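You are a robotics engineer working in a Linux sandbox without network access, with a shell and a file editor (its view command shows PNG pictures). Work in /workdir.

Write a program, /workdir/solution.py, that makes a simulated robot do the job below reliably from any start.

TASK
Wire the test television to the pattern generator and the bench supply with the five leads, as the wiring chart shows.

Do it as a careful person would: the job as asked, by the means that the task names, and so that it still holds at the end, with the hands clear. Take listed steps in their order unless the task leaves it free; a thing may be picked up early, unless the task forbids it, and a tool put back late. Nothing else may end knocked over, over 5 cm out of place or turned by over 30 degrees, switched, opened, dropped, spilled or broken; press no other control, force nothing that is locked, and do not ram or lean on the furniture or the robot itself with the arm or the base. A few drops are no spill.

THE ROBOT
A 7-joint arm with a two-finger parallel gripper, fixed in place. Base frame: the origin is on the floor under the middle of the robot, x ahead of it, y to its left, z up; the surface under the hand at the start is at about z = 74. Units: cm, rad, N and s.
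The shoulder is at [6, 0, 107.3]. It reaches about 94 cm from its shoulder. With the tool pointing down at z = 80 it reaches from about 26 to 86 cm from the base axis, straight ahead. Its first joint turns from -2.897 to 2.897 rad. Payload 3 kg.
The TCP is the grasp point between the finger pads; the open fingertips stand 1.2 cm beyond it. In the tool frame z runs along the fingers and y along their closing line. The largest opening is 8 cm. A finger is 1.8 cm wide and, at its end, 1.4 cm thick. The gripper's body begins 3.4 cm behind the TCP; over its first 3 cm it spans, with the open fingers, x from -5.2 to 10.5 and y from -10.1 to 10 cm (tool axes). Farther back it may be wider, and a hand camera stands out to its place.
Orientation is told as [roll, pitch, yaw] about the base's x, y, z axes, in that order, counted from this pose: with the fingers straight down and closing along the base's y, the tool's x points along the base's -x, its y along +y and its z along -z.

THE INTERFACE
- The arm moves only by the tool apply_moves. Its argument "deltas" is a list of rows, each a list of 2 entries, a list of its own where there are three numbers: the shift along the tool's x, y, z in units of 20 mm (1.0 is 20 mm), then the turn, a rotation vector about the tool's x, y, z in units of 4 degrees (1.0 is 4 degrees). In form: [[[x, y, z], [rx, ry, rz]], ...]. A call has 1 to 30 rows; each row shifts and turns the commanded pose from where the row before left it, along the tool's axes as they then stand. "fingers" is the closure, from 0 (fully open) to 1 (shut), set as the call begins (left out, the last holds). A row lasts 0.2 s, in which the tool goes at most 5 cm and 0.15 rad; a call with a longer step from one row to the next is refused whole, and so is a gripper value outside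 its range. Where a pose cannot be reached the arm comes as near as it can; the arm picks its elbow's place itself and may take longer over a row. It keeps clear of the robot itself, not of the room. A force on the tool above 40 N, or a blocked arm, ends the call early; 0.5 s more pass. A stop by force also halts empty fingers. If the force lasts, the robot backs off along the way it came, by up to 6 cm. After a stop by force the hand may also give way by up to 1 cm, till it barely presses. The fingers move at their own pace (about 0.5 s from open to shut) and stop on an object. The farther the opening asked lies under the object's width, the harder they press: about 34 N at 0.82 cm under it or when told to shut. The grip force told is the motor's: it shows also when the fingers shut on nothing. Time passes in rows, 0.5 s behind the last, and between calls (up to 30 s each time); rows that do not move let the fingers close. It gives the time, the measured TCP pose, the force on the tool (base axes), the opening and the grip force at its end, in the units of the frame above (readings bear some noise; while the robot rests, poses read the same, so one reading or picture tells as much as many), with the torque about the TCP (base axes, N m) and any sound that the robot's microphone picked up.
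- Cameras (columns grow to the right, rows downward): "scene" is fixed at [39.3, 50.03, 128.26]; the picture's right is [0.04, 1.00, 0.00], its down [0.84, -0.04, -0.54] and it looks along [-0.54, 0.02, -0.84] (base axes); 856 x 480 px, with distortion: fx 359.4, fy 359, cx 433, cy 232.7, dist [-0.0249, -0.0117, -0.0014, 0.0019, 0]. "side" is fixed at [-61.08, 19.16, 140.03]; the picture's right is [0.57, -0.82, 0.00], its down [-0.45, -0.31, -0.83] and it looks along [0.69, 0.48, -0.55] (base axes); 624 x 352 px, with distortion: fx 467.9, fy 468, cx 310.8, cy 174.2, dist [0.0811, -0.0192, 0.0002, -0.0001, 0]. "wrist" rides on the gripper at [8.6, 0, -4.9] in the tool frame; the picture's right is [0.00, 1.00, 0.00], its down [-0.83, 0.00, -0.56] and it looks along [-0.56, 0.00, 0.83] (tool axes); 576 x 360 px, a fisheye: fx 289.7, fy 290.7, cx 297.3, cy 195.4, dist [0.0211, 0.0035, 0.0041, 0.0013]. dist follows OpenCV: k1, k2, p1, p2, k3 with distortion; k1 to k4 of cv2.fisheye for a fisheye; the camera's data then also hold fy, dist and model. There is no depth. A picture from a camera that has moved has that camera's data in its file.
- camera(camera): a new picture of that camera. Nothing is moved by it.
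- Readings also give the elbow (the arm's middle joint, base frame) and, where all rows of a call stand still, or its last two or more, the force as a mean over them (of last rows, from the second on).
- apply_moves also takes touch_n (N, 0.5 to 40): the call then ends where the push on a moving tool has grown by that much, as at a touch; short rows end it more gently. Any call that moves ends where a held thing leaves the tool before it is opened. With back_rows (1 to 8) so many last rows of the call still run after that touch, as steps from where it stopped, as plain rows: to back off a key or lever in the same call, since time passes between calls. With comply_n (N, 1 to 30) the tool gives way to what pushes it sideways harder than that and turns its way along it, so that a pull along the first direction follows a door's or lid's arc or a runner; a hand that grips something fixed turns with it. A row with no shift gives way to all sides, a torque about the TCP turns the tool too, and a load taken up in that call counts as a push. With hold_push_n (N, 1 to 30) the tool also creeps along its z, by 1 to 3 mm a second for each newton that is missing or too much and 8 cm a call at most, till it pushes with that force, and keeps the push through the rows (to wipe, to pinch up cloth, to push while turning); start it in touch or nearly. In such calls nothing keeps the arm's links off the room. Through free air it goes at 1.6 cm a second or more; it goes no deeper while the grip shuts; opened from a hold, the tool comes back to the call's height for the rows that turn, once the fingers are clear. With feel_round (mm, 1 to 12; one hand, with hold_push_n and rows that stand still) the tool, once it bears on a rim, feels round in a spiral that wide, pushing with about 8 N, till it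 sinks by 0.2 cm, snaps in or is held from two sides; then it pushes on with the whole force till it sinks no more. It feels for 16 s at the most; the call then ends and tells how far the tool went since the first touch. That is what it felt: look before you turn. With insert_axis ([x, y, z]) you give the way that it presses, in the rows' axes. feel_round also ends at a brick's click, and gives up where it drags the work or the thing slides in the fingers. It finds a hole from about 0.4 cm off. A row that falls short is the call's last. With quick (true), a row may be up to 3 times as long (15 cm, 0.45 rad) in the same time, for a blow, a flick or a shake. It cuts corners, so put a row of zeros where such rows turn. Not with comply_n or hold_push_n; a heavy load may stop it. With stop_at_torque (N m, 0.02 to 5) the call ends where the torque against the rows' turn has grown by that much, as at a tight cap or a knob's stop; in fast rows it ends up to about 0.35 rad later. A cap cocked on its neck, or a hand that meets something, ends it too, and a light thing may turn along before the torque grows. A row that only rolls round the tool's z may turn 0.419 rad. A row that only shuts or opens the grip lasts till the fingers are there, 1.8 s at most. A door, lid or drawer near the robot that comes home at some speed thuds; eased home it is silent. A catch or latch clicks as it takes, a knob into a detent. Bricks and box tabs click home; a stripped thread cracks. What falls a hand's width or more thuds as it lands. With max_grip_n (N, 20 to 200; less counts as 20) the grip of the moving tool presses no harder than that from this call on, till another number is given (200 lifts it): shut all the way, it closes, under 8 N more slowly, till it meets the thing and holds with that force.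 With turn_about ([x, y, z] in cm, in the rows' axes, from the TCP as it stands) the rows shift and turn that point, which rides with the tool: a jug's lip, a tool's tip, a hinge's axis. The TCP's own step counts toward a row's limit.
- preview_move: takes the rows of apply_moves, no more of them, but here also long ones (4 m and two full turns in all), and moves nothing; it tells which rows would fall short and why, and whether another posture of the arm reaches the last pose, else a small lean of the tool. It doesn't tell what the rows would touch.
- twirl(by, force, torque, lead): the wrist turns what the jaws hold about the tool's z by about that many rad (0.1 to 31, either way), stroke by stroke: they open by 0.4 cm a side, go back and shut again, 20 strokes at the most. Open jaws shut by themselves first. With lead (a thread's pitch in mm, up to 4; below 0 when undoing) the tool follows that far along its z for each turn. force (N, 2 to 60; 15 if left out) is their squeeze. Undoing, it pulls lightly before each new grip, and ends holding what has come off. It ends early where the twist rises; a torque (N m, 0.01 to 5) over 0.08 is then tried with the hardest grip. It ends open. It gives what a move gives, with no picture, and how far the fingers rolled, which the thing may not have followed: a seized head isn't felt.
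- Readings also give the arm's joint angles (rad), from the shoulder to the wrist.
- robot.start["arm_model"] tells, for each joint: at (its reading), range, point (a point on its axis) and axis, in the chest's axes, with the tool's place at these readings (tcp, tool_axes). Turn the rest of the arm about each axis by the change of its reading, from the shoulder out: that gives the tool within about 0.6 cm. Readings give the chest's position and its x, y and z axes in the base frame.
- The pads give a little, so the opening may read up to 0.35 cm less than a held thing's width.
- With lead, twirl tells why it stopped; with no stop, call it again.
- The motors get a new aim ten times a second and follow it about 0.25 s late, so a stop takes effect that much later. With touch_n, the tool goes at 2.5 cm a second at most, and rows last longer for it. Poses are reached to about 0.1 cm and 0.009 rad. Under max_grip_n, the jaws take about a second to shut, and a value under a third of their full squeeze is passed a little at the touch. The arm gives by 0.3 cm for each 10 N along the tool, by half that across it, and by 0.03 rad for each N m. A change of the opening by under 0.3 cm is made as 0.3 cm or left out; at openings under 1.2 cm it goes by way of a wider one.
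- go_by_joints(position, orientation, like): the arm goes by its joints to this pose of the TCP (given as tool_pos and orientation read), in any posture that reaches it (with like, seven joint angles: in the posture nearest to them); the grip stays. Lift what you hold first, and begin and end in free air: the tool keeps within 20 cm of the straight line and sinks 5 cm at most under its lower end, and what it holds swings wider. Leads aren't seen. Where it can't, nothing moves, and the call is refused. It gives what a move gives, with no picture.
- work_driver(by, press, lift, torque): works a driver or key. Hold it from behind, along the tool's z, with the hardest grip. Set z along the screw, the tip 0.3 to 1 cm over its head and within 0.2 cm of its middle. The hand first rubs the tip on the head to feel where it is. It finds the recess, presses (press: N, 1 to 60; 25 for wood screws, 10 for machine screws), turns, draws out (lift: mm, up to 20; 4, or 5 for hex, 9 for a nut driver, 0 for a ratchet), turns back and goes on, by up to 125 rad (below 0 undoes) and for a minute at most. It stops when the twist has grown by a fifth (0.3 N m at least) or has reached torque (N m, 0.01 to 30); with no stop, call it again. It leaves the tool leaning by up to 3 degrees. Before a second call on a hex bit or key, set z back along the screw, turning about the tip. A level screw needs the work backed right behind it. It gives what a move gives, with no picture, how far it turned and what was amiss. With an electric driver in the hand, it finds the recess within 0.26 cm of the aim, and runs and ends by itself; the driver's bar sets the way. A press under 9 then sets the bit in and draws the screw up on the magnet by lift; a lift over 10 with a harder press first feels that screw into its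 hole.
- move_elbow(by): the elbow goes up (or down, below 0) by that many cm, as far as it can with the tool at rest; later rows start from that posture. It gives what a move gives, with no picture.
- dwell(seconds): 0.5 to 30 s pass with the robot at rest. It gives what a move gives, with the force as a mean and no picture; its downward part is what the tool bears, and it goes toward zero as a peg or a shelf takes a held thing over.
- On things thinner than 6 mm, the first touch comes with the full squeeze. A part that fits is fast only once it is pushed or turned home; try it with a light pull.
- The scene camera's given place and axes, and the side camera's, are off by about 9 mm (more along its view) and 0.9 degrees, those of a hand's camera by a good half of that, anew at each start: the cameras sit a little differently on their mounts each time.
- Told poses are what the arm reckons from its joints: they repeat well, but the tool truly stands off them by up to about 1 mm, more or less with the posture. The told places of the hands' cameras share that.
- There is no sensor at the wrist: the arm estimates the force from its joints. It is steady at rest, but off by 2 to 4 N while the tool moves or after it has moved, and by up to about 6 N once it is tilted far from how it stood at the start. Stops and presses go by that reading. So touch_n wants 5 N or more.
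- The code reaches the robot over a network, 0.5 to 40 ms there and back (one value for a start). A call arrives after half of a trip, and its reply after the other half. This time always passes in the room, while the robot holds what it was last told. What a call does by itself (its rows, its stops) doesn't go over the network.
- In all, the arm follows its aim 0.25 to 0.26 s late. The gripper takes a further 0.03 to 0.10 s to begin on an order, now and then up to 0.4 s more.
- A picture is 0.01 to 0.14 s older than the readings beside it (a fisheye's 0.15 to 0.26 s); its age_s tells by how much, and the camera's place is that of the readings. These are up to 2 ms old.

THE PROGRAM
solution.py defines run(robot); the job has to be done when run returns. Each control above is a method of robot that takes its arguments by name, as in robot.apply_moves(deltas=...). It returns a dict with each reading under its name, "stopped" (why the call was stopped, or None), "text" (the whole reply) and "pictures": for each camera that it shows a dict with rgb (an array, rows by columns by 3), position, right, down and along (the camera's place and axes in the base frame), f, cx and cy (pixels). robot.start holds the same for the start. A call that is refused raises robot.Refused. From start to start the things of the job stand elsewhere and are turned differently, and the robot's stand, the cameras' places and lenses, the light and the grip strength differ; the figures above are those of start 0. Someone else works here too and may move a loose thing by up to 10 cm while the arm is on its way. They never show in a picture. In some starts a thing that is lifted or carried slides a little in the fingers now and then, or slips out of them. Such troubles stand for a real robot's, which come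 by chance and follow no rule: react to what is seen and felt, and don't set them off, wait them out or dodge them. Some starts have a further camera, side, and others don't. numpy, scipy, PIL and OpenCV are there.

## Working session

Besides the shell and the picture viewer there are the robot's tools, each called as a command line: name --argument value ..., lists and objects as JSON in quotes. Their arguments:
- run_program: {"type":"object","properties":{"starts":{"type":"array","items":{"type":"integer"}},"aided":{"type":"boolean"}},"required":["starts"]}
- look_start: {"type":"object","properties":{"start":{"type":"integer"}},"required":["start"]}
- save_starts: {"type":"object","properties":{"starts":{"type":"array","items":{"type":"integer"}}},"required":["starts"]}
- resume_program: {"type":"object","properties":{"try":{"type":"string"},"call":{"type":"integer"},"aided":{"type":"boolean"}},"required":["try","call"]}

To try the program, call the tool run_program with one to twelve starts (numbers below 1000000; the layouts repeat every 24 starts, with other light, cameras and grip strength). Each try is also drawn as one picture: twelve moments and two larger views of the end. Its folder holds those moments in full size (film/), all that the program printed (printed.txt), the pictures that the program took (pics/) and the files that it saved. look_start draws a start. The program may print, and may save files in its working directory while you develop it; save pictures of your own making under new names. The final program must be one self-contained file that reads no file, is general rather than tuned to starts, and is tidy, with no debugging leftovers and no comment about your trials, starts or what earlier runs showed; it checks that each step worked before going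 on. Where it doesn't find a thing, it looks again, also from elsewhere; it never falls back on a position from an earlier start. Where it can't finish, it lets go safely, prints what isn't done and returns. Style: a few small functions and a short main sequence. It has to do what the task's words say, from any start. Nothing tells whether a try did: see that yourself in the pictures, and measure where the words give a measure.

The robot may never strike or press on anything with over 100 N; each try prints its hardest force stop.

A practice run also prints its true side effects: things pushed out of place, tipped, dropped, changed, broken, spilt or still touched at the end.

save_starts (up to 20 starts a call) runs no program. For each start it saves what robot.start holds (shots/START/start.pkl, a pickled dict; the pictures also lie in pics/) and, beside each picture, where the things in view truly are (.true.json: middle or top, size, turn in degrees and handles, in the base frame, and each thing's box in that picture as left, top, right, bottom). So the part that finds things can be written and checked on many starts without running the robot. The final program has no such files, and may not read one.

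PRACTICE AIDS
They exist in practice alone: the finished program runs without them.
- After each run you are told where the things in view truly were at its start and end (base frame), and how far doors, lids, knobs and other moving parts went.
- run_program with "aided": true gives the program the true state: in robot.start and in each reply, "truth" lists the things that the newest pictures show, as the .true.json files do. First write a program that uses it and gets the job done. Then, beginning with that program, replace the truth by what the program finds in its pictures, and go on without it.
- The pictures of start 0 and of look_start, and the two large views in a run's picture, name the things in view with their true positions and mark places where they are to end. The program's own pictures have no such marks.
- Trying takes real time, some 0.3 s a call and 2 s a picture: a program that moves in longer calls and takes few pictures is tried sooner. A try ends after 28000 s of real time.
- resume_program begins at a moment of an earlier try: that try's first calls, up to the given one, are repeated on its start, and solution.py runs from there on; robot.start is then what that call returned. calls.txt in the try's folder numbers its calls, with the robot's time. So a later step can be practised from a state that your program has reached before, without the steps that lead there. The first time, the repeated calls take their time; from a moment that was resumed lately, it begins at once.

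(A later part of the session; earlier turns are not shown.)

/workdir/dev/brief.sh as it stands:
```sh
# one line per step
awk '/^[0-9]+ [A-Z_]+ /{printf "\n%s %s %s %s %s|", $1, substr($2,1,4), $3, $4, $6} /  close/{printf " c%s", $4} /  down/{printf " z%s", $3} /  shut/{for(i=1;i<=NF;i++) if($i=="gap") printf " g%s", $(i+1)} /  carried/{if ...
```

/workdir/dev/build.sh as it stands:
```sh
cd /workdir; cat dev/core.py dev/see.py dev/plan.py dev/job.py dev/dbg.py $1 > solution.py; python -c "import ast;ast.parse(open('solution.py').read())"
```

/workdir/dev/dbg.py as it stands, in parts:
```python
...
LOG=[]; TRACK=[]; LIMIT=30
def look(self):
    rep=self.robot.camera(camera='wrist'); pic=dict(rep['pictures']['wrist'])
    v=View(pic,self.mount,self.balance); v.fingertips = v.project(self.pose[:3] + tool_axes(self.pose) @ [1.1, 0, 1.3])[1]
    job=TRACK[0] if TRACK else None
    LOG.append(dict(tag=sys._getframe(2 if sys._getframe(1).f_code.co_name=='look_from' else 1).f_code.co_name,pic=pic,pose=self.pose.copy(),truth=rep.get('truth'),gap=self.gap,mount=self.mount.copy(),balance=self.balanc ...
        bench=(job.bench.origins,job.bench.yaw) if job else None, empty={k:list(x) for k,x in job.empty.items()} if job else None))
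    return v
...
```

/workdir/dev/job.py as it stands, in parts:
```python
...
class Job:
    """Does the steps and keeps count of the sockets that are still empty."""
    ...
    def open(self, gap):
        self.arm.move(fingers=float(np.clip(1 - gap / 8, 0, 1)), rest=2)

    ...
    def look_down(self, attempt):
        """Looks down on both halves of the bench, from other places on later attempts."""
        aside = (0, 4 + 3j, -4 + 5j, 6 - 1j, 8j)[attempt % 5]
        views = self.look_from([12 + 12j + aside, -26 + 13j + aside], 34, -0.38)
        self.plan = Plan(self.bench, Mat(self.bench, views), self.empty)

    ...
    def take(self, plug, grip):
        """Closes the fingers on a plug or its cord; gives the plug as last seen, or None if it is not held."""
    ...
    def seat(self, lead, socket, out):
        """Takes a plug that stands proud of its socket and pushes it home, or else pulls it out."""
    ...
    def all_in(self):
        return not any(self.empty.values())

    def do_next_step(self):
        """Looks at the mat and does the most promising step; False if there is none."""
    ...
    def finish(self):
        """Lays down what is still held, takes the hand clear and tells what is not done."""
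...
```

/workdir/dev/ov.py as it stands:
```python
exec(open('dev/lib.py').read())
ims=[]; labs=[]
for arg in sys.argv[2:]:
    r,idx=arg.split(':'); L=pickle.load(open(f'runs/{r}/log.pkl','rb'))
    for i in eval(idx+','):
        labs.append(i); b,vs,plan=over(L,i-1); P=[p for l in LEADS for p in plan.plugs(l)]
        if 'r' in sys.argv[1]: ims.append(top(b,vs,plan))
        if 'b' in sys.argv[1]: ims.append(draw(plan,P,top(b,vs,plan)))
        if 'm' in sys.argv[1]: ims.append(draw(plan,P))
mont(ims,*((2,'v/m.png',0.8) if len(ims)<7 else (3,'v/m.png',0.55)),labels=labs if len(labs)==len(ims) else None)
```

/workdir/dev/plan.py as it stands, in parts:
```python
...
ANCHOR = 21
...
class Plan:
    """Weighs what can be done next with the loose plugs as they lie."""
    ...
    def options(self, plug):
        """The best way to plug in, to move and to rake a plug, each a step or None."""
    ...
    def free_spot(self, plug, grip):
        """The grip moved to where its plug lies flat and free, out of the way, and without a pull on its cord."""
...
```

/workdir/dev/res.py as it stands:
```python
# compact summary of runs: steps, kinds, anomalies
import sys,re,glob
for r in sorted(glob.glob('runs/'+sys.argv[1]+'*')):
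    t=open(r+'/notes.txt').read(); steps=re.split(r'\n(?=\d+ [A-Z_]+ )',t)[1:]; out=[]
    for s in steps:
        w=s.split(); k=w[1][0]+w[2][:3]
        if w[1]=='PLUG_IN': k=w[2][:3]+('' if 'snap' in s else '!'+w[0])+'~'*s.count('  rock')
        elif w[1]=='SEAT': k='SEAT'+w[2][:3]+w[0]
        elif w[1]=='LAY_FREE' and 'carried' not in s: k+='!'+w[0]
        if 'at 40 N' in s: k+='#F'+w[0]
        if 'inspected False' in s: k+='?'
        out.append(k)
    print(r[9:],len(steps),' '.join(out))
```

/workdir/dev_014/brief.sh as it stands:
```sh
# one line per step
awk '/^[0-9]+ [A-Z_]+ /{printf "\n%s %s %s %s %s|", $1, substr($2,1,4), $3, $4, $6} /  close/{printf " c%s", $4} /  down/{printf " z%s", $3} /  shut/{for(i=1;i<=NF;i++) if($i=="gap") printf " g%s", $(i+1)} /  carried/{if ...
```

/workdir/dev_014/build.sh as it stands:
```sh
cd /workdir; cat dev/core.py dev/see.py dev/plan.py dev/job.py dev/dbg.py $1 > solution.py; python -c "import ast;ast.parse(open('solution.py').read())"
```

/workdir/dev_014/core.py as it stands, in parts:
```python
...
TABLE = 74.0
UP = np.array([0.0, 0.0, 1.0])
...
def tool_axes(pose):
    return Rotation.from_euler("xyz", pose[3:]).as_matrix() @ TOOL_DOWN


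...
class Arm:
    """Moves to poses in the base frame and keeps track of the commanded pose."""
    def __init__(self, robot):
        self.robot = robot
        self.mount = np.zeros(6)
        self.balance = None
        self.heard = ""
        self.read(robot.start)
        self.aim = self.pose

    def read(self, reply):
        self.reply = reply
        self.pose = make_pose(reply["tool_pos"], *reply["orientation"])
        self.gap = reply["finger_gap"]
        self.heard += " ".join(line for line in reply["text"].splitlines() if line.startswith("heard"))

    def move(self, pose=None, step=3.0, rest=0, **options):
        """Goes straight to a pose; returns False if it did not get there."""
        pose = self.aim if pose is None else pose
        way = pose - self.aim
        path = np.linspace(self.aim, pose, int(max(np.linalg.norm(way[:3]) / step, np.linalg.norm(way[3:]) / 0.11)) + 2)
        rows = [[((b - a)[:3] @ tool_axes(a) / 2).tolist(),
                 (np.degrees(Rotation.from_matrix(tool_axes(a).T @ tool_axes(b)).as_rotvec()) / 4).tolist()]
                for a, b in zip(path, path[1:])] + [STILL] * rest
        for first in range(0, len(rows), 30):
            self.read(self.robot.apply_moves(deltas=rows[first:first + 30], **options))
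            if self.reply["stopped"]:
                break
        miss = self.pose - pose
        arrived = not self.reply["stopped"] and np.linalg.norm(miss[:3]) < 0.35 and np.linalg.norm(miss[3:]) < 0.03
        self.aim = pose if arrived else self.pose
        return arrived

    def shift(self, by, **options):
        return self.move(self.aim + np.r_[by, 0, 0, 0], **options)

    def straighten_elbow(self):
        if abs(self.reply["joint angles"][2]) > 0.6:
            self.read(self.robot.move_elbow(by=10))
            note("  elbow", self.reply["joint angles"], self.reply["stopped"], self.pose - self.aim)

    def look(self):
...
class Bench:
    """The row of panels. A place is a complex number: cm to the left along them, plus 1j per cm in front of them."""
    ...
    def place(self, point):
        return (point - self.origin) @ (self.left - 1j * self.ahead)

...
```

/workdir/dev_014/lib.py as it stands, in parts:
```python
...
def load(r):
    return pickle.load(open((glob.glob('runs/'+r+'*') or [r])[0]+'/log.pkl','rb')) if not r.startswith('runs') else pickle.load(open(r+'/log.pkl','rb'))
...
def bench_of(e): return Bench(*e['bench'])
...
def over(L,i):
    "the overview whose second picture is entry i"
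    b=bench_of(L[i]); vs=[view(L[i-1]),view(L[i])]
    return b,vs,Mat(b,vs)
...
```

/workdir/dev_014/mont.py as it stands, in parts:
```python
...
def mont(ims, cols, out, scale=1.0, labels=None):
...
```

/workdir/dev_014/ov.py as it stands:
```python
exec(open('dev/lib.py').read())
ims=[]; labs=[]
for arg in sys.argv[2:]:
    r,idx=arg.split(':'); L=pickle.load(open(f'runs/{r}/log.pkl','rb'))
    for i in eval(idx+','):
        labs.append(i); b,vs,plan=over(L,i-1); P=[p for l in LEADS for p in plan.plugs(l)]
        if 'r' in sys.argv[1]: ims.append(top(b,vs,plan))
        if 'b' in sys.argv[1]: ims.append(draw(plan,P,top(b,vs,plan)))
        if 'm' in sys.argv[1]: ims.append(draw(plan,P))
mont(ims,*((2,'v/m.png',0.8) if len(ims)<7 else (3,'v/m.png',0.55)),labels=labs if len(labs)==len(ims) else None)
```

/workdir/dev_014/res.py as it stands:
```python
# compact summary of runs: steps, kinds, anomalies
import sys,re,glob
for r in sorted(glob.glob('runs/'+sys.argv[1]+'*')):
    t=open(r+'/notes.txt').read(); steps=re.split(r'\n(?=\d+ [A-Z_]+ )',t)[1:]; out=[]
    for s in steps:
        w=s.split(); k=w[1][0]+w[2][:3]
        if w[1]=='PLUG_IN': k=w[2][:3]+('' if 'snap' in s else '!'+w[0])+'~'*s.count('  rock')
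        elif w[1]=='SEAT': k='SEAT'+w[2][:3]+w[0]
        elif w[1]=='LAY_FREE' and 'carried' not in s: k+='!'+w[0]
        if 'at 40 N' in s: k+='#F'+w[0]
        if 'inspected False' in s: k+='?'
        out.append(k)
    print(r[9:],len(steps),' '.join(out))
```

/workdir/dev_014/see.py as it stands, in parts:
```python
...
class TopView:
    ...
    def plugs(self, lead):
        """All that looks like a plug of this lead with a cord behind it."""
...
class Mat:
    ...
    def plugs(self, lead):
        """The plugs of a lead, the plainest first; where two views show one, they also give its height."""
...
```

```bash
cd /workdir; cp -r dev dev_016; python dev/res.py 016; python dev/res.py 017; ls runs/017_start60
```

```text
start48 17 Rwhi Lblu Rbla Rbla blu yel yel red Lwhi bla whi red Lbla Lbla whi blu bla
start49 16 Rbla Rwhi Lbla Rwhi Lwhi Rbla yel blu red bla blu whi yel red bla whi
start50 22 Rwhi Rbla Lwhi Lyel Lred Rbla whi yel Rbla Lyel Lblu blu Rwhi Lwhi yel red bla!61~~~ blu bla bla whi red
start51 16 Lwhi Rbla Lred Lwhi Rbla yel bla blu whi whi yel red red Rbla bla blu
start52 15 Rbla Rbla red whi yel blu Rwhi bla Lwhi Lblu yel bla blu red whi
start53 18 Rbla Lblu Rbla Rwhi blu red yel Rbla Lred Lwhi Lblu whi yel bla whi bla blu red
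start54 15 Rwhi Rbla blu yel Lblu Lred Lwhi bla whi red yel red whi bla blu
start55 17 Lred Rwhi Lwhi Rbla Lwhi Rbla whi yel red bla bla blu Lwhi blu whi red yel
start56 17 Rbla Rwhi Rbla Rbla Rwhi red yel whi Lblu Lblu whi blu bla bla blu red yel
start57 17 Rwhi Rwhi Rbla yel blu whi Rbla Lred whi bla red yel red Lblu Rbla bla blu
start58 20 Rwhi Rwhi Lblu Rbla Rbla Lyel Lwhi Lwhi Lblu Rbla whi yel red blu bla whi yel blu red bla
start59 19 Rbla Rbla Rbla Rbla Lblu Rwhi Rwhi blu red yel yel blu bla whi red Lbla Rwhi whi bla
start60 17 Rbla Rwhi Rwhi Lred Lblu Rbla blu whi red bla yel blu Lred bla~~ yel whi red
start61 18 Rbla Lred Lred Rwhi Rwhi Rwhi red whi Lblu yel Lyel whi bla blu blu bla yel red
start62 18 Rwhi Rbla Lblu Lwhi Lred Rbla Lblu Rbla blu whi yel red blu bla yel bla whi red
start63 18 Rwhi Lwhi Rbla Rbla yel Lblu red Rbla yel Lred Lbla whi blu blu whi bla red bla
start64 17 Rbla Rbla Rwhi Rwhi blu yel Rbla Lblu bla whi yel red red Lbla whi blu bla~
start65 60 Rbla Rbla Rwhi Rwhi Rwhi yel bla blu whi yel red red Lblu Lbla whi!55~ blu!59~~ Lblu blu Lwhi!76 Lwhi!78 bla Lwhi!86 Lwhi!90 Lwhi!92 Lwhi!94 Lwhi!100 Lwhi!102 Lwhi!108 Lwhi!110 Lwhi!112 Lwhi!114 Lwhi!116 Lwhi!118 Lwhi!120 Lwhi!124 Lwhi!126 Lwhi!128 Lwhi!130 Lwhi!132 Lwhi!134 Lwhi!136 Lwhi!138 Lwhi!140 Lwhi!142 Lwhi!144 Lwhi!146 Lwhi!150 Lwhi!152 Lwhi!154 Lwhi!158 Lwhi!160 Lwhi!162 Lwhi!164 Lwhi!166 Lwhi!168 Lwhi!170 Lwhi!172 Lwhi!174 Lwhi!176 Lwhi!180
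start66 18 Rwhi Lblu Rbla Rbla yel bla Lred Lblu Rbla blu whi red blu Rbla bla whi yel red
start67 35 Rwhi Rbla Rbla Lred Rbla yel red Lwhi Lyel Lblu Lblu Lbla Lbla Lwhi whi blu bla Lblu red Lbla blu yel whi bla!103 bla!106 bla!109 bla!114 bla!119 Lbla SEATyel129 SEATred129? SEATwhi133? red yel bla
start68 16 Lblu Rbla Rwhi Lwhi Rbla blu yel red bla whi Rbla bla blu red yel whi~
start69 18 Rbla Rwhi Rbla Rwhi red blu yel Lbla whi Lbla Rwhi Lwhi bla bla blu red whi~ yel
start70 30 Rbla Rwhi Rbla yel Lblu red Lwhi blu Rblu Lyel Lred Lwhi Lbla Lred Lbla Lyel Lwhi Lbla red Rwhi Rwhi Rwhi Rwhi Lwhi whi blu~ bla bla whi yel
start71 18 Rwhi Rbla Lblu Lyel Rbla red yel Rbla Lwhi blu bla whi red yel Lbla whi blu bla
calls.txt
film
film.png
log.pkl
notes.txt
pics
printed.txt
solution.py
```

```bash
cd /workdir; sed -n '/^55 PLUG/,/^90 LAY/p' runs/017_start65/notes.txt | grep -v "likeness\|options\|elbow" | cut -c1-135 | head -70; python dev/ov.py b 017_start65:55,59,63,76,86,110
```

```text
55 PLUG_IN white (12.5+10j) grip (-0.8+1.7j) 1.62 0.17 5.68
  close -0.06j 0.18 0.92
  down (11.2+11.3j) 1.51 F [ 2 -1  0] gap 5.67 
  shut (11.2+11.3j) 1.53 F [ 2 -1  0] gap 1.14 
  carried (0.1+9.2j) 8.42 F [ 1 -1  1] gap 1.14 
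  pre 4.4j 5.35 F [-8 -1  2] gap 1.16 
  feel (0.2+3.7j) 5.25 F [-8  0  0] gap 1.16 
  short (0.21+1.39j)
  rock 0.08
  feel (0.2+1.6j) 4.98 F [-1  0  1] gap 1.2 row 5: it sank and bears again, or is held from two sides; 
  short (0.23-0.77j)
  more (0.2+1.6j) 4.88 F [-5  0  4] gap 1.2 row 9: F changed by as much as was aske
  short (0.19-0.78j)
t 514.1 blu(25,18)0.99 bla(17,24)0.99 whi(-27,6)0.72 {'white'}
  inspected True
59 PLUG_IN blue (24.9+18j) grip (-0.3+0j) 1.62 0.17 2.2
  close (0.13-0.09j) -0.21 0.99
  down (24.7+18j) 1.74 F [0 0 1] gap 2.2 
  shut (24.7+18j) 1.74 F [0 0 1] gap 1.16 
  carried (18.6+8.7j) 8.61 F [1 0 1] gap 1.16 
  pre (18.6+3.2j) 5.76 F [ 0 -1  2] gap 1.16 
  feel (18.6+2.3j) 5.63 F [-9  1  7] gap 1.16 
  short (0.04+0.53j)
  more (18.6+1.8j) 5.22 F [-29  -1   7] gap 1.16 
  short (0.07+0.09j)
  rock 0.08
  feel (18.7+1.8j) 4.98 F [-1 -2 -1] gap 1.16 row 5: it sank and bears again, or is held from two sides; 
  short (0.16+0.06j)
  more (18.7+1.8j) 4.97 F [-4 -2  1] gap 1.16 row 10: F changed by as much as was ask
  short (0.16+0.04j)
  rock -0.08
  feel (18.6+1.5j) 5.25 F [-10   6  -4] gap 1.16 
  short (0.08-0.19j)
  more (18.6+1.3j) 5.26 F [-8  0  3] gap 1.16 row 11: F changed by as much as was ask
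  short (0.12-0.42j)
t 613.9 blu(23,17)0.99 bla(17,25)0.99 whi(3,26)0.83 {'white'}
  inspected True
65 LAY_FREE blue (22.7+17.1j) grip (-0.3+0j) 1.62 0.17 2.2
  close (0.08-0.15j) -0.2 0.98
  down (22.5+17.2j) 1.67 F [ 2 -1 -1] gap 2.24 
  shut (22.5+17.2j) 1.62 F [ 2 -1 -1] gap 1.16 
  target (22.7+14.1j) -15.37
  carried (22.7+14.1j) 8.51 F [ 1 -2  0] gap 1.16 
t 645.9 blu(23,14)0.99 bla(18,25)0.99 whi(-26,7)0.71 {'white'}
  inspected True
70 PLUG_IN blue (23.4+14.1j) grip (-0.3+0j) 1.62 0.17 2.2
  close (0.05-0.15j) -0.02 0.98
  down (23.1+14.2j) 1.61 F [1 0 0] gap 2.18 
  shut (23.1+14.2j) 1.6 F [1 0 0] gap 1.16 
  carried (18.5+8.8j) 8.46 F [ 1 -2 -2] gap 1.16 
  pre (18.5+3.3j) 5.44 F [ 0 -1  0] gap 1.16 
  feel (18.6+1.9j) 5.44 F [-3 -2 -2] gap 1.16 row 5: it sank and bears again, or is held from two sides;  heard: snap
  short (0.1+0.05j)
t 684.0 bla(18,25)0.99 whi(3,26)0.84 
76 LAY_FREE white (3.2+25.9j) grip (-0.3-0j) 1.62 0.17 2.2
t 690.7 bla(18,25)0.99 whi(3,26)0.84 
78 LAY_FREE white (3.4+25.9j) grip (-0.3+0j) 1.62 0.17 2.2
t 697.8 bla(18,25)0.99 whi(-27,5)0.72 {'white'}
  inspected True
80 PLUG_IN black (18.2+25.4j) grip (-0.3-0j) 1.62 0.17 3.0
  close (-0.43-0.05j) 1.68 0.96
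  down (17.9+25.1j) 1.58 F [ 1 -2  1] gap 2.97 
  shut (17.9+25.1j) 1.59 F [ 1 -2  1] gap 2.02 
  carried (11.1+8.7j) 8.52 F [ 0 -2  1] gap 2.01 
  pre (11.1+3.1j) 5.43 F [ 2 -2  0] gap 2.01 
  feel (11.3+1.9j) 5.56 F [-1 -1  0] gap 2.01 row 5: it sank and bears again, or is held from two sides;  heard: snap
  short (0.15+0.05j)
t 743.7 whi(4,22)0.82 {'white'}
  inspected True
86 LAY_FREE white (4+22.4j) grip (-0.3-0j) 1.62 0.17 2.2
```

View /workdir/v/m.png

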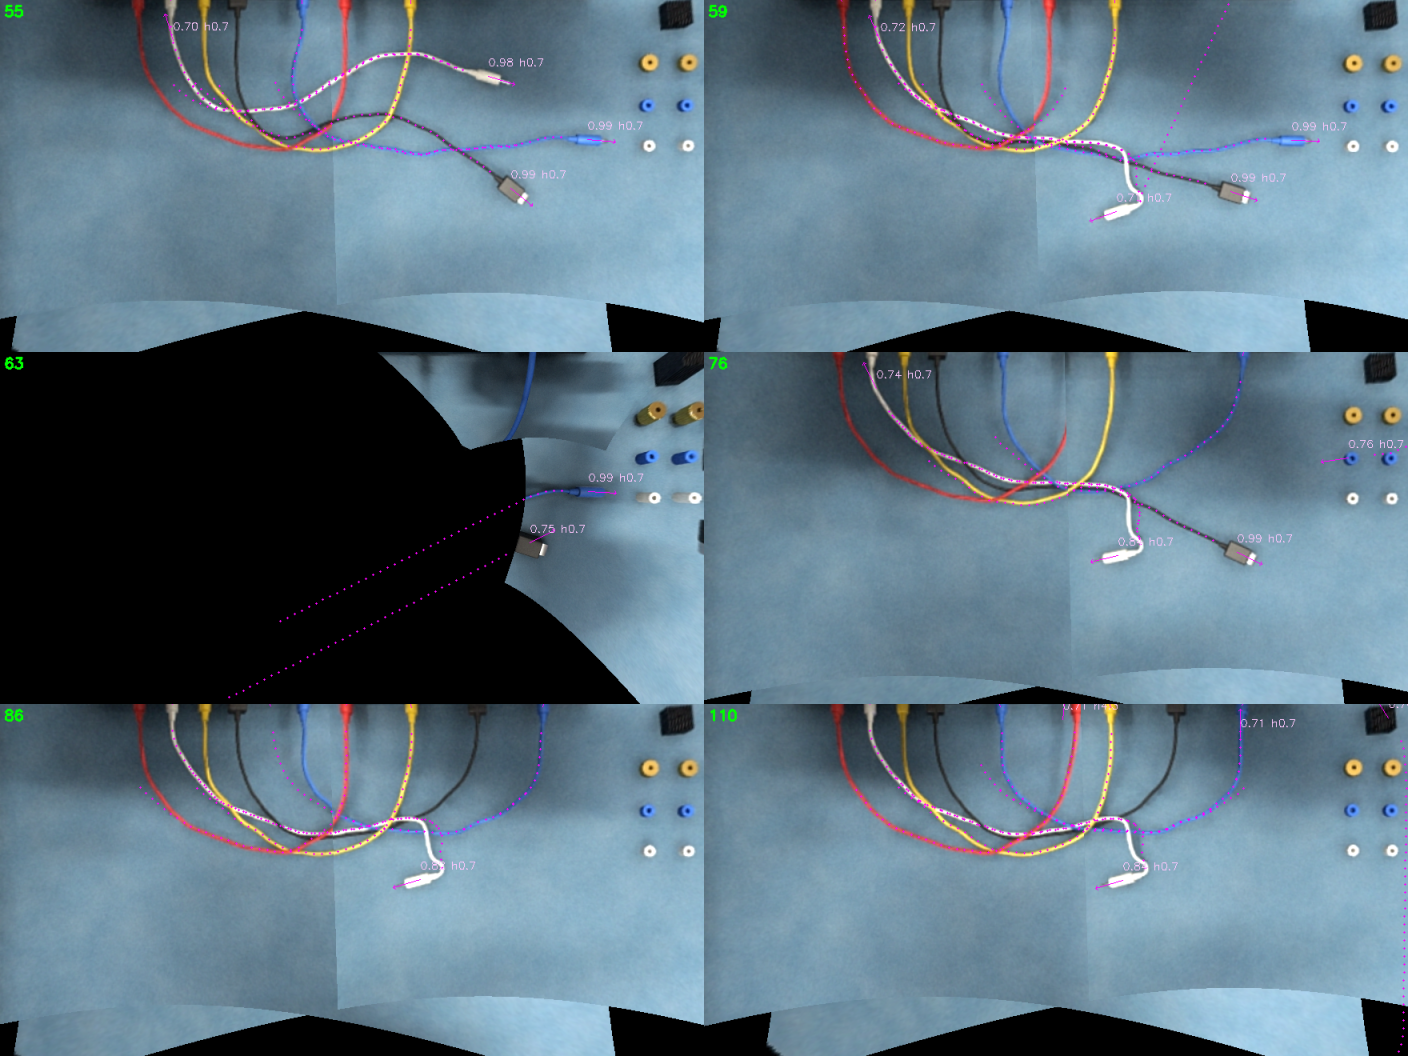

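```bash
cd /workdir && cat > dev/pic.py <<'E'
exec(open('dev/lib.py').read())
ims=[];labs=[]
for arg in sys.argv[1:]:
    r,idx=arg.split(':'); L=pickle.load(open(f'runs/{r}/log.pkl','rb'))
    for i in eval(idx+','):
        e=L[i]; ims.append(np.uint8(np.clip(e['pic']['rgb'][:,100:480,::-1]*1.3,0,255))); labs.append(f"{i} {e['tag']}")
mont(ims,4,'v/m.png',1,labs)
E
python dev/pic.py 017_start65:52,55,56,62; python - <<'E'
exec(open('dev/lib.py').read())
L=pickle.load(open('runs/017_start65/log.pkl','rb'))
for i in (55,76):
    b,vs,mat=over(L,i-1); plan=Plan(b,mat,L[i-1]['empty'])
    p=[p for p in plan.plugs if p.lead=='white'][0]
    w,m,r=plan.options(p); g=(w or m).grip
    print(np.round(p.place,1),np.degrees(np.angle(p.way)),g,plan.free_spot(p,g),p.cord[ANCHOR])
E
```

```text
(12.5+10j) 15.087997012571911 Grip(place=np.complex128(11.240378729641373+11.467267048955907j), height=np.float64(1.62), way=np.complex128(0.9655271832126264+0.2603022444726351j), tilt=0.17, opening=5.68) Grip(place=np.complex128(5.3477138528119985+24.994207706053373j), height=np.float64(1.62), way=np.complex128(0.8287082563477481+0.5596808249896319j), tilt=0.17, opening=5.68) (-9.914848555383033+12.586748939575653j)
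(3.2+25.9j) 166.95711124619035 Grip(place=np.complex128(3.512710504747397+25.794187195937024j), height=np.float64(1.62), way=np.complex128(-0.9742014047139271+0.2256803559315944j), tilt=0.17, opening=2.2) None (-9.429919938005225+16.538620278907704j)
```

View /workdir/v/m.png

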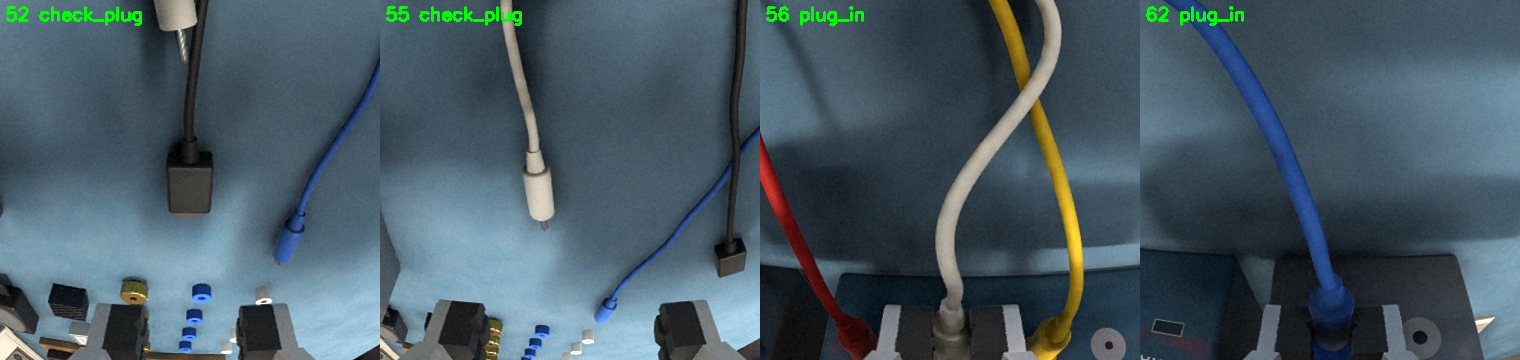

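```bash
cd /workdir && sed -n '/^97 /,$p' runs/017_start67/notes.txt | grep -v "likeness\|elbow" | cut -c1-125 | head -64; python dev/ov.py b 017_start67:58,82,103,109,119,122
```

```text
(no output)
```

View /workdir/v/m.png

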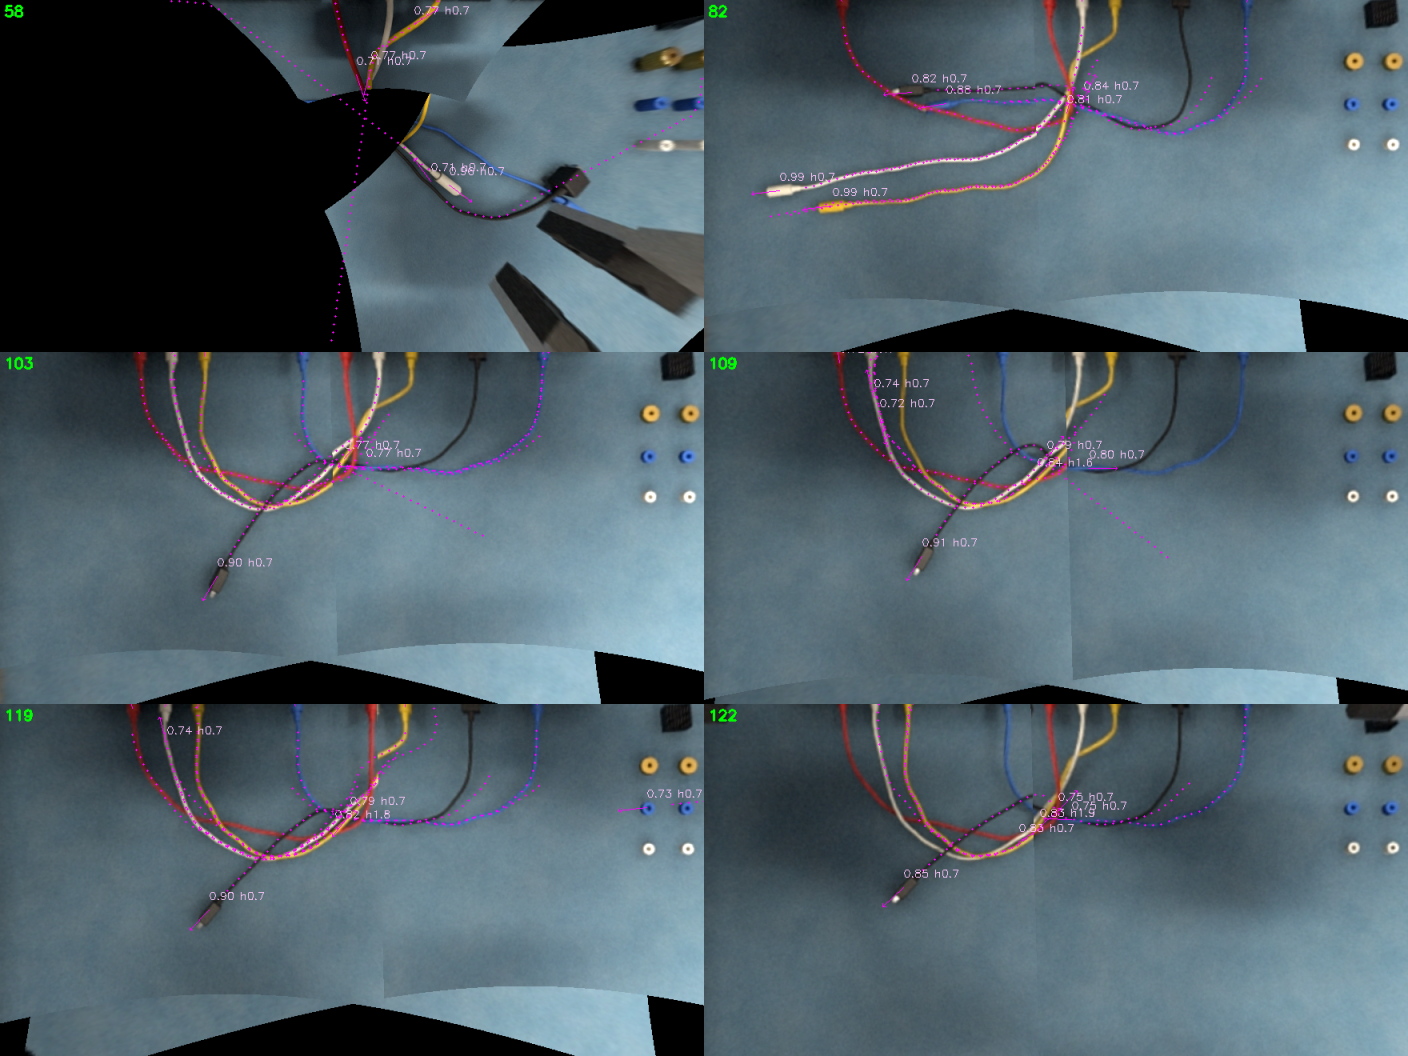

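```bash
cd /workdir && sh dev/brief.sh runs/017_start67 | cut -c1-120;  sed -n '/^119 /,/^143 /p' runs/017_start67/notes.txt | grep -v "elbow" | cut -c1-125 | awk '/likeness/{printf "%s %s/%s,",substr($2,1,3),$3,$4; next}{print}' | head -48
```

```text
11 RAKE white (11.6+7.1j) (-4.3-1.2j)| z1.56
13 RAKE black (24.9+4.2j) (-8.2-0.9j)| z1.52
15 RAKE black (24.2+6.6j) (-3.8-1.2j)| z1.47
17 LAY_ red (-30.1+15.6j) (-0.3+0j)| c0.98 z1.56 g1.14
20 RAKE black (-25.9+7.1j) (-4.4+1.3j)| z1.41
22 PLUG yellow (22.9+28.3j) (-0.3-0j)| c0.99 z1.56 g1.17 SNAP (-0.07-0.22j)
26 PLUG red (18.1+19j) (-0.3+0j)| c0.99 z1.55 g1.14 SNAP (-0.05-0.25j)
30 LAY_ white (-39.7+11.6j) (-0.3-0j)| c0.98 z1.55 g1.14
33 LAY_ yellow (-29.5+22.6j) (-0.3+0j)| c0.99 z1.62 g1.17
36 LAY_ blue (26.6+13.7j) (-5.3+0.2j)| z1.29 g0.21
38 LAY_ blue (20.1+23.5j) (-0.3-0j)| c0.98 z1.71 g1.12
43 LAY_ black (24.4+10.2j) (-0.3+0.6j)| c0.96 z1.65 g2.0
48 LAY_ black (24.9+15.6j) (-0.3+0j)| c0.96 z1.71 g2.0
51 LAY_ white (7.5+10.6j) (-0.8-0j)| c0.87 z1.64 g1.17
54 PLUG white (7.3+23.1j) (-0.3-0j)| c0.93 z1.9 g1.14 SNAP (-0.04-0.21j)
60 PLUG blue (22.3+26.1j) 0j| c0.95 z1.71 g1.14 SNAP (-0.15-0.3j)
66 PLUG black (25+19j) (-0.3-0j)| c0.95 z1.68 g2.0 SNAP (-0.03-0.12j)
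72 LAY_ blue (-25.4+12.6j) (-12.2-0.8j)| z1.4 g0.34
76 PLUG red (-34.8+17.2j) (-0.3+0j)| c0.99 z1.56 g1.14 SNAP (-0.19-0.03j)
82 LAY_ black (-22.4+11.9j) (-0.3+0j)| c0.82 z2.01 g1.22
87 PLUG blue (-20.6+12.2j) (-0.3-0j)| c0.98 z1.81 g1.14 SNAP (-0.17-0.03j)
93 PLUG yellow (-33.4+26.4j) (-0.3+0j)| c0.99 z1.88 g1.14 SNAP (-0.17-0.11j)
99 PLUG white (-40.1+24.7j) (-0.3+0j)| c0.98 z1.63 g1.14 SNAP (-0.19-0.25j)
103 PLUG black (-21.2+28.5j) (-0.3-0j)| c0.95 z1.63 g1.22
106 PLUG black (-23.1+25.7j) (-0.3-0j)| c0.95 z1.65 g1.22
109 PLUG black (-21.1+26j) (-0.3-0j)| c0.95 z1.57 g1.22
114 PLUG black (-24.4+24.2j) (-0.3-0j)| c0.95 z1.72 g1.22
119 PLUG black (-22.2+26.1j) (-0.3+0j)| c0.95 z1.69 g1.22
122 LAY_ black (-23.4+23.4j) (-0.3-0j)| c0.94 z1.71 g1.22
129 SEAT yellow television 1.1| z5.32 g1.14 (-0.17+1.04j) R0.08 (-0.12+1.06j) R-0.08 (-0.24+0.92j) R0.16 (-0.12+1.01j)
129 SEAT red television 0.9| z5.24 g1.14 (-0.22+0.87j) R0.08 (-0.21+0.78j) R-0.08 (-0.24+0.41j) (-0.26+0.4j) R0.16 (-0.1
133 SEAT white television 0.2| z5.35 g1.17 (-0.14+0.27j) (-0.17+0.2j) R0.08 (-0.06+0.29j) (-0.1+0.27j) R-0.08 (-0.1+0.1j
135 PLUG red (-31.5+23.9j) (-0.3+0j)| c0.98 z1.63 g1.14 SNAP (-0.2+0.13j)
141 PLUG yellow (-25.5+22j) (-0.3-0j)| c0.99 z1.67 g1.12 SNAP (-0.18-0.16j)
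147 PLUG black (-21.8+28.8j) (-0.3-0j)| c0.9 z1.72 g2.0 SNAP (-0.16-0.05j)
119 PLUG_IN black (-22.2+26.1j) grip (-0.3+0j) 1.62 0.17 3.0
  close (0.1+0.24j) 1.35 0.95
  down (-22.1+25.9j) 1.69 F [ 0 -1  0] gap 3.02 
  shut (-22.1+25.8j) 1.73 F [ 0 -1  2] gap 1.22 
t 919.9 bla(-23,23)0.85 {'yellow'}
blu 0.98/0.1,blu 0.98/-0.0,bla 0.93/-0.2,bla 0.01/-0.6,yel 0.97/-0.0,yel 0.97/-0.0,whi 0.95/0.1,whi 0.91/0.1,red 0.98/-0.0,red 0.97/-0.0,  inspected True
  options lay_-bla-23:11.3 plug-bla-23:16.1
122 LAY_FREE black (-23.4+23.4j) grip (-0.3-0j) 1.62 0.17 3.0
  close (-0+0.04j) 1.07 0.94
  down (-23.1+23.2j) 1.71 F [ 0 -1  0] gap 3.02 
  shut (-23.1+23.2j) 1.71 F [ 0 -1  0] gap 1.22 
  target (-21.7+25.8j) 146.53
  carried (-21.6+25.8j) 8.61 F [ 0 -2  1] gap 1.22 
t 954.9 bla(-23,26)0.90 {'yellow'}
blu 0.98/-0.0,blu 0.74/0.5,bla 0.95/-0.3,bla -0.0/-0.6,yel 0.98/-0.1,yel 0.59/1.1,129 SEAT yellow television grip 1.1
  down (-23.2+3j) 5.32 F [ 0 -2  0] gap 2.16 
  shut (-23.2+3.1j) 5.29 F [ 2 -5  0] gap 1.14 
  feel (-23.4+2.9j) 5.37 F [-12 -11   1] gap 1.14 
  short (-0.17+1.04j)
  rock 0.08
  feel (-23.3+2.9j) 5.38 F [ 0 -2  0] gap 1.14 row 5: it sank and bears again, or is held from two sides; 
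  short (-0.12+1.06j)
  rock -0.08
  feel (-23.4+2.8j) 5.34 F [-1 -3  1] gap 1.14 row 5: it sank and bears again, or is held from two sides; 
  short (-0.24+0.92j)
  rock 0.16
  feel (-23.3+2.9j) 5.52 F [-13  -6  -5] gap 1.14 
  short (-0.12+1.01j)
whi 0.96/-0.0,whi 0.47/1.4,red 0.99/-0.1,red 0.63/0.9,129 SEAT red television grip 0.9
  down (-30.6+2.8j) 5.24 F [ 2 -1  1] gap 2.34 
  shut (-30.7+2.8j) 5.28 F [ 4 -2  2] gap 1.14 
  feel (-30.8+2.7j) 5.58 F [-15  -1  -9] gap 1.14 
  short (-0.22+0.87j)
  rock 0.08
  feel (-30.8+2.7j) 5.33 F [-2 -2  2] gap 1.14 row 5: it sank and bears again, or is held from two sides; 
  short (-0.21+0.78j)
  rock -0.08
  feel (-30.8+2.3j) 5.38 F [ 2 -1 -2] gap 1.14 row 5: it sank and bears again, or is held from two sides; 
  short (-0.24+0.41j)
  more (-30.8+2.3j) 5.37 F [-11 -12   4] gap 1.14 
  short (-0.26+0.4j)
  rock 0.16
  feel (-30.7+2.3j) 5.46 F [-8 -5 -2] gap 1.17 
  short (-0.11+0.44j)
  more (-30.7+1.7j) 5.47 F [-26 -16   2] gap 1.14 
  short (-0.13-0.18j)
  inspected False
t 1139.0 bla(-22,29)0.85 {'white', 'red', 'yellow'}
```

```bash
cd /workdir && sed -n '/^122 /,/^129 /p' runs/017_start67/notes.txt | grep elbow | cut -c1-200; python - <<'E'
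exec(open('dev/lib.py').read())
L=pickle.load(open('runs/017_start67/log.pkl','rb'))
for i in range(118,135):
    e=L[i]; b=bench_of(e); print(i,e['tag'],np.round(b.place(e['pose'][:3]),1),np.round(e['pose'][2:],2),e['clock'],e['pic'].get('age_s'), np.round(b.place(np.array(e['pic']['position'])),1))
E
python dev/pic.py 017_start67:122,123,127,128; grep -h elbow runs/017*/notes.txt | wc -l;  grep -h elbow runs/017*/notes.txt | awk '{print $0}' | sed 's/.*None//' | tr -d '[]' | awk '{m=0;for(i=1;i<=3;i++){a=$i<0?-$i:$i; if(a>m)m=a}; print m}' | sort -n | tail -5
```

```text
118 look_down (18+11j) [107.95  -0.     0.38   0.79] 890.9 0.241 (18.1+17.2j)
119 check_plug (-22.1+25.9j) [82.54 -0.   -0.17 -1.6 ] 899.0 0.257 (-15.7+19.1j)
120 look_down (-26+20.9j) [108.09  -0.     0.38   0.79] 916.6 0.246 (-26+27.1j)
121 look_down (12+20j) [107.99  -0.     0.38   0.79] 919.9 0.242 (12.1+26.2j)
122 inspect (8-2j) [104.02  -0.     0.     0.79] 924.0 0.252 (8+6.6j)
123 inspect (-15.9-1.9j) [104.01  -0.     0.     0.79] 926.5 0.235 (-15.9+6.8j)
124 check_plug (-23.1+23.3j) [82.51 -0.   -0.17 -1.53] 933.1 0.228 (-16.3+16.9j)
125 look_down (-21.9+16j) [108.03   0.01   0.38   0.79] 951.6 0.239 (-21.9+22.2j)
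126 look_down (16.1+14.9j) [108.11   0.     0.38   0.78] 954.9 0.246 (16.1+21.1j)
127 inspect (8-2.1j) [104.09   0.     0.     0.79] 959.0 0.229 (8.1+6.5j)
128 inspect (-15.6-1.9j) [104.12   0.    -0.     0.79] 961.1 0.249 (-15.6+6.7j)
129 look_down (-26+13j) [108.01   0.     0.38   0.78] 1135.7 0.246 (-25.9+19.2j)
130 look_down (11.9+12.1j) [108.06  -0.     0.38   0.78] 1139.0 0.253 (12+18.3j)
131 inspect (7.9-1.9j) [104.04   0.    -0.     0.79] 1143.2 0.236 (7.9+6.8j)
132 inspect (-16-1.8j) [104.01   0.    -0.     0.78] 1145.7 0.229 (-16+6.8j)
133 look_down (-25.9+13.3j) [107.87  -0.     0.37   0.78] 1218.8 0.239 (-25.7+19.6j)
134 look_down (12.1+12.1j) [107.71  -0.     0.37   0.78] 1222.1 0.236 (12.2+18.3j)
42
0.16
0.17
0.2
0.21
0.26
```

View /workdir/v/m.png

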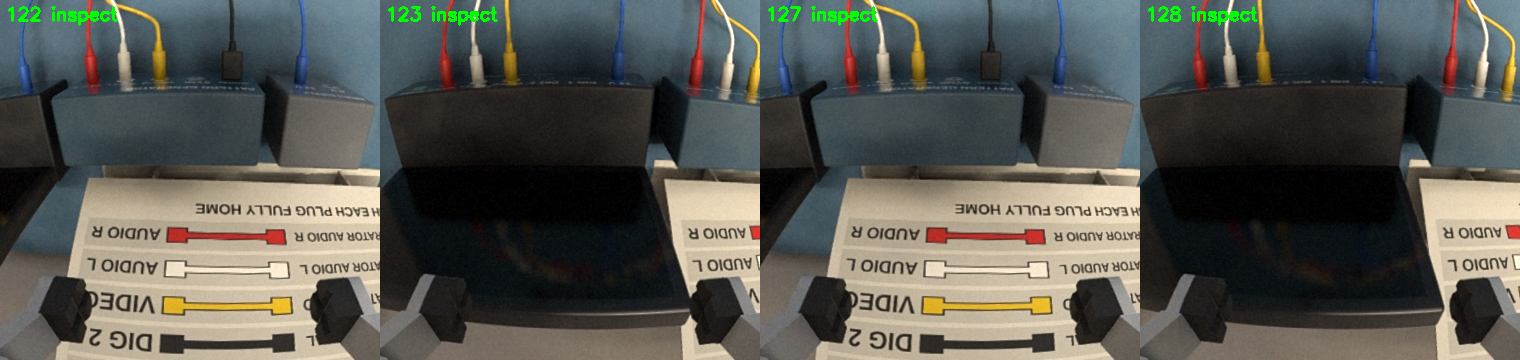

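```bash
cd /workdir && cat dev/e6.py; grep -n camera runs/017_start67/calls.txt | sed -n '100,105p'
```

```text
def main(robot):
    L=pickle.load(open('/workdir/runs/012_start35/log.pkl','rb')); e=L[16]
    arm=Arm(robot); arm.mount=e['mount']; arm.balance=e['balance']; bench=Bench(*e['bench']); job=Job(arm,bench); TRACK.append(job)
    J=lambda:np.round(arm.reply['joint angles'] if 'joint angles' in arm.reply else arm.reply['joint_angles'],2)
    def pr(tag,ok): print(tag,ok,np.round(job.here(),2),round(arm.pose[2]-TABLE,2),np.round(arm.pose[3:],2),np.round(arm.reply['force']),(arm.reply['stopped'] or '')[:40],J())
    for t in (0.45,0.5,0.56):
        job.go(-5+30j,10,tilt=t,fingers=1.0); job.go(-5+30j,2.6,tilt=t,step=1); pr('tilt %.2f'%t,job.go(-5+30j,1.2,tilt=t,step=0.08,touch_n=5)); job.rise(6)
    job.rise(14)
    for s in (-20,-30,5,20):
        pr('rev high %d'%s,job.go(s+6j,14,-FACING,-0.7,rest=1))
    pr('rev',job.go(5+6j,14,-FACING,-0.7,rest=1))
    pr('rev',job.go(5+5.3j,6.5,-FACING,-0.7,step=2,touch_n=8))
    pr('rev',job.go(5+2.3j,2.6,-FACING,-0.7,step=0.3,touch_n=6))
    pr('rev',job.go(5+2.3j,1.55,-FACING,-0.7,step=0.08,touch_n=6))
    pr('raked',arm.shift(-5*bench.ahead,step=1,rest=1)); arm.shift(1.5*UP+0.7*bench.ahead)
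    job.look_down(0); pr('back',1)
465:465 738.0 s camera
474:474 750.6 s camera
481:481 762.7 s camera
483:483 766.1 s camera
486:486 773.7 s camera
497:497 791.4 s camera
```

```bash
cd /workdir && python - <<'E'
def sub(f,a,b):
    t=open(f).read(); assert t.count(a)==1,(f,a,t.count(a)); open(f,'w').write(t.replace(a,b))
C='dev/core.py'; P='dev/plan.py'; J='dev/job.py'
sub(C,'''        self.aim = self.pose

    def read''','''        self.aim = self.pose
        self.settled = True

    def read''')
sub(C,'''        self.aim = pose if arrived else self.pose
''','''        self.aim = pose if arrived else self.pose
        self.settled = arrived and rest > 0
''')
sub(C,'''            self.read(self.robot.move_elbow(by=10))
''','''            self.read(self.robot.move_elbow(by=10))
            self.settled = False
''')
sub(C,'''    def look(self):
''','''    def look(self):
        """A picture of the hand camera, taken at rest because it lags behind the readings."""
        if not self.settled:
            self.move(rest=2)
''')
sub('dev/dbg.py','def look(self):\n','def look(self):\n    if not self.settled: self.move(rest=2)\n')
E
cat > dev/e7.py <<'E'

def main(robot):
    L=pickle.load(open('/workdir/runs/017_start67/log.pkl','rb')); e=L[102]
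    arm=Arm(robot); arm.mount=e['mount']; arm.balance=e['balance']; bench=Bench(*e['bench']); job=Job(arm,bench); TRACK.append(job); job.empty=e['empty']
    def state(tag):
        job.look_down(0)
        ts=[t for t in LOG[-1]['truth']+LOG[-2]['truth'] if t['name'].startswith('black') and t['name'].endswith('plug') and t['centre'][2]<77]
        print(tag,[{k:t[k] for k in ('centre','yaw','tilt','size')} for t in ts][:1])
    def grab():
        plug=job.plan.plugs[0]; w,m,r=job.plan.options(plug); ok=job.take(plug,(w or m).grip); print(' gap',arm.gap); return ok
    state('start')
    grab(); arm.shift(2*UP); job.open(arm.gap+2); state('drop 2')
    if grab() and arm.gap<1.5:
        job.open(arm.gap+0.6); arm.shift((TABLE+2.7-arm.aim[2])*UP)
        arm.shift(2.5*SIGN*tool_axes(arm.aim)[:,1],step=0.4,touch_n=8); state('sweep')
    for _ in range(2):
        if not job.all_in(): job.do_next_step()
    job.finish()
SIGN=1
E
sh dev/build.sh dev/e7.py
```

```text
(no output)
```

resume_program --try "017_start67" --call 483 --aided true

```text
start 67: the program ran to its end; ended at 852 s after 47 calls; force stops 0; side effects: none; picture: runs/018_start67/film.png
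truly, at the start (base frame, cm): blue power lead middle [52.2, 40.3, 74.3]; blue power plug middle [33.5, 57.7, 74.6], turned 47.0 degrees; blue power plug middle [71.0, 23.2, 74.6], turned -133.0 degrees; black digital lead middle [58.3, 44.4, 74.3]; black digital plug middle [41.2, 63.2, 74.6], turned 42.0 degrees; black digital plug middle [75.4, 25.5, 74.6], turned -138.0 degrees; yellow video lead middle [45.7, 29.1, 74.3]; yellow video plug middle [25.5, 45.0, 74.6], turned 52.0 degrees; yellow video plug middle [65.9, 13.2, 74.6], turned -128.0 degrees; white audio lead middle [65.7, 32.7, 74.3]; white audio plug middle [48.6, 51.9, 74.6], turned 42.0 degrees; white audio plug middle [83.0, 13.7, 74.6], turned -138.0 degrees; red audio lead middle [52.7, 33.1, 74.3]; red audio plug middle [33.4, 50.1, 74.6], turned 49.0 degrees; red audio plug middle [72.2, 16.4, 74.6], turned -131.0 degrees
truly, at the end (base frame, cm): blue power lead middle [51.4, 42.5, 75.9]; blue power plug middle [47.6, 60.8, 78.5], turned -45.0 degrees; blue power plug middle [69.3, 39.1, 78.5], turned -45.0 degrees; black digital lead middle [56.1, 37.5, 76.6]; black digital plug middle [52.9, 55.5, 78.5], turned -44.0 degrees; black digital plug middle [74.5, 33.8, 78.6], turned -45.0 degrees; yellow video lead middle [60.9, 31.7, 76.3]; yellow video plug middle [58.3, 50.5, 78.5], turned -45.0 degrees; yellow video plug middle [77.4, 31.4, 78.5], turned -45.0 degrees; white audio lead middle [62.3, 29.5, 76.1]; white audio plug middle [60.9, 47.9, 78.5], turned 135.0 degrees; white audio plug middle [80.0, 28.8, 78.5], turned 135.0 degrees; red audio lead middle [64.0, 29.0, 75.9]; red audio plug middle [63.5, 45.3, 78.5], turned -45.0 degrees; red audio plug middle [82.6, 26.2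, 78.5], turned -45.0 degrees
start [{'centre': [56.8, 13.7, 75.0], 'yaw': 142.0, 'tilt': 90, 'size': [2.1, 1.3, 4.9]}]
 gap 1.25
drop 2 [{'centre': [56.2, 13.4, 74.6], 'yaw': 163.0, 'tilt': 90, 'size': [2.1, 1.3, 4.9]}]
 gap 2.0
```

```bash
cd /workdir && sed -i "/state('drop 2')/d" dev/e7.py && sed -i 's/^    for _ in range(2):/    for _ in range(1):/' dev/e7.py && sh dev/build.sh dev/e7.py
```

```text
(no output)
```

resume_program --try "017_start67" --call 483 --aided true

```text
start 67: the program ran to its end; ended at 828 s after 37 calls; force stops 0; side effects: none; picture: runs/019_start67/film.png
truly, at the start (base frame, cm): blue power lead middle [52.2, 40.3, 74.3]; blue power plug middle [33.5, 57.7, 74.6], turned 47.0 degrees; blue power plug middle [71.0, 23.2, 74.6], turned -133.0 degrees; black digital lead middle [58.3, 44.4, 74.3]; black digital plug middle [41.2, 63.2, 74.6], turned 42.0 degrees; black digital plug middle [75.4, 25.5, 74.6], turned -138.0 degrees; yellow video lead middle [45.7, 29.1, 74.3]; yellow video plug middle [25.5, 45.0, 74.6], turned 52.0 degrees; yellow video plug middle [65.9, 13.2, 74.6], turned -128.0 degrees; white audio lead middle [65.7, 32.7, 74.3]; white audio plug middle [48.6, 51.9, 74.6], turned 42.0 degrees; white audio plug middle [83.0, 13.7, 74.6], turned -138.0 degrees; red audio lead middle [52.7, 33.1, 74.3]; red audio plug middle [33.4, 50.1, 74.6], turned 49.0 degrees; red audio plug middle [72.2, 16.4, 74.6], turned -131.0 degrees
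truly, at the end (base frame, cm): blue power lead middle [51.2, 42.6, 75.8]; blue power plug middle [47.6, 60.8, 78.5], turned -45.0 degrees; blue power plug middle [69.3, 39.1, 78.5], turned -45.0 degrees; black digital lead middle [54.2, 36.1, 76.1]; black digital plug middle [52.8, 55.5, 78.5], turned -44.0 degrees; black digital plug middle [59.2, 15.1, 75.0], turned 153.0 degrees; yellow video lead middle [61.2, 31.5, 76.3]; yellow video plug middle [58.3, 50.5, 78.5], turned -45.0 degrees; yellow video plug middle [77.4, 31.4, 78.5], turned -45.0 degrees; white audio lead middle [62.7, 29.3, 76.2]; white audio plug middle [60.9, 47.9, 78.5], turned 135.0 degrees; white audio plug middle [80.0, 28.8, 78.5], turned 135.0 degrees; red audio lead middle [64.0, 28.9, 75.9]; red audio plug middle [63.5, 45.3, 78.5], turned -45.0 degrees; red audio plug middle [82.6, 26.2, 78.5], turned -45.0 degrees
start [{'centre': [56.8, 13.7, 75.0], 'yaw': 142.0, 'tilt': 90, 'size': [2.1, 1.3, 4.9]}]
 gap 1.25
sweep [{'centre': [59.3, 13.2, 75.0], 'yaw': 159.0, 'tilt': 90, 'size': [2.1, 1.3, 4.9]}]
Not done: the black lead is not plugged into the television.
```

```bash
cd /workdir && sed -i 's/^SIGN=1/SIGN=-1/' dev/e7.py && sh dev/build.sh dev/e7.py
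```

```text
(no output)
```

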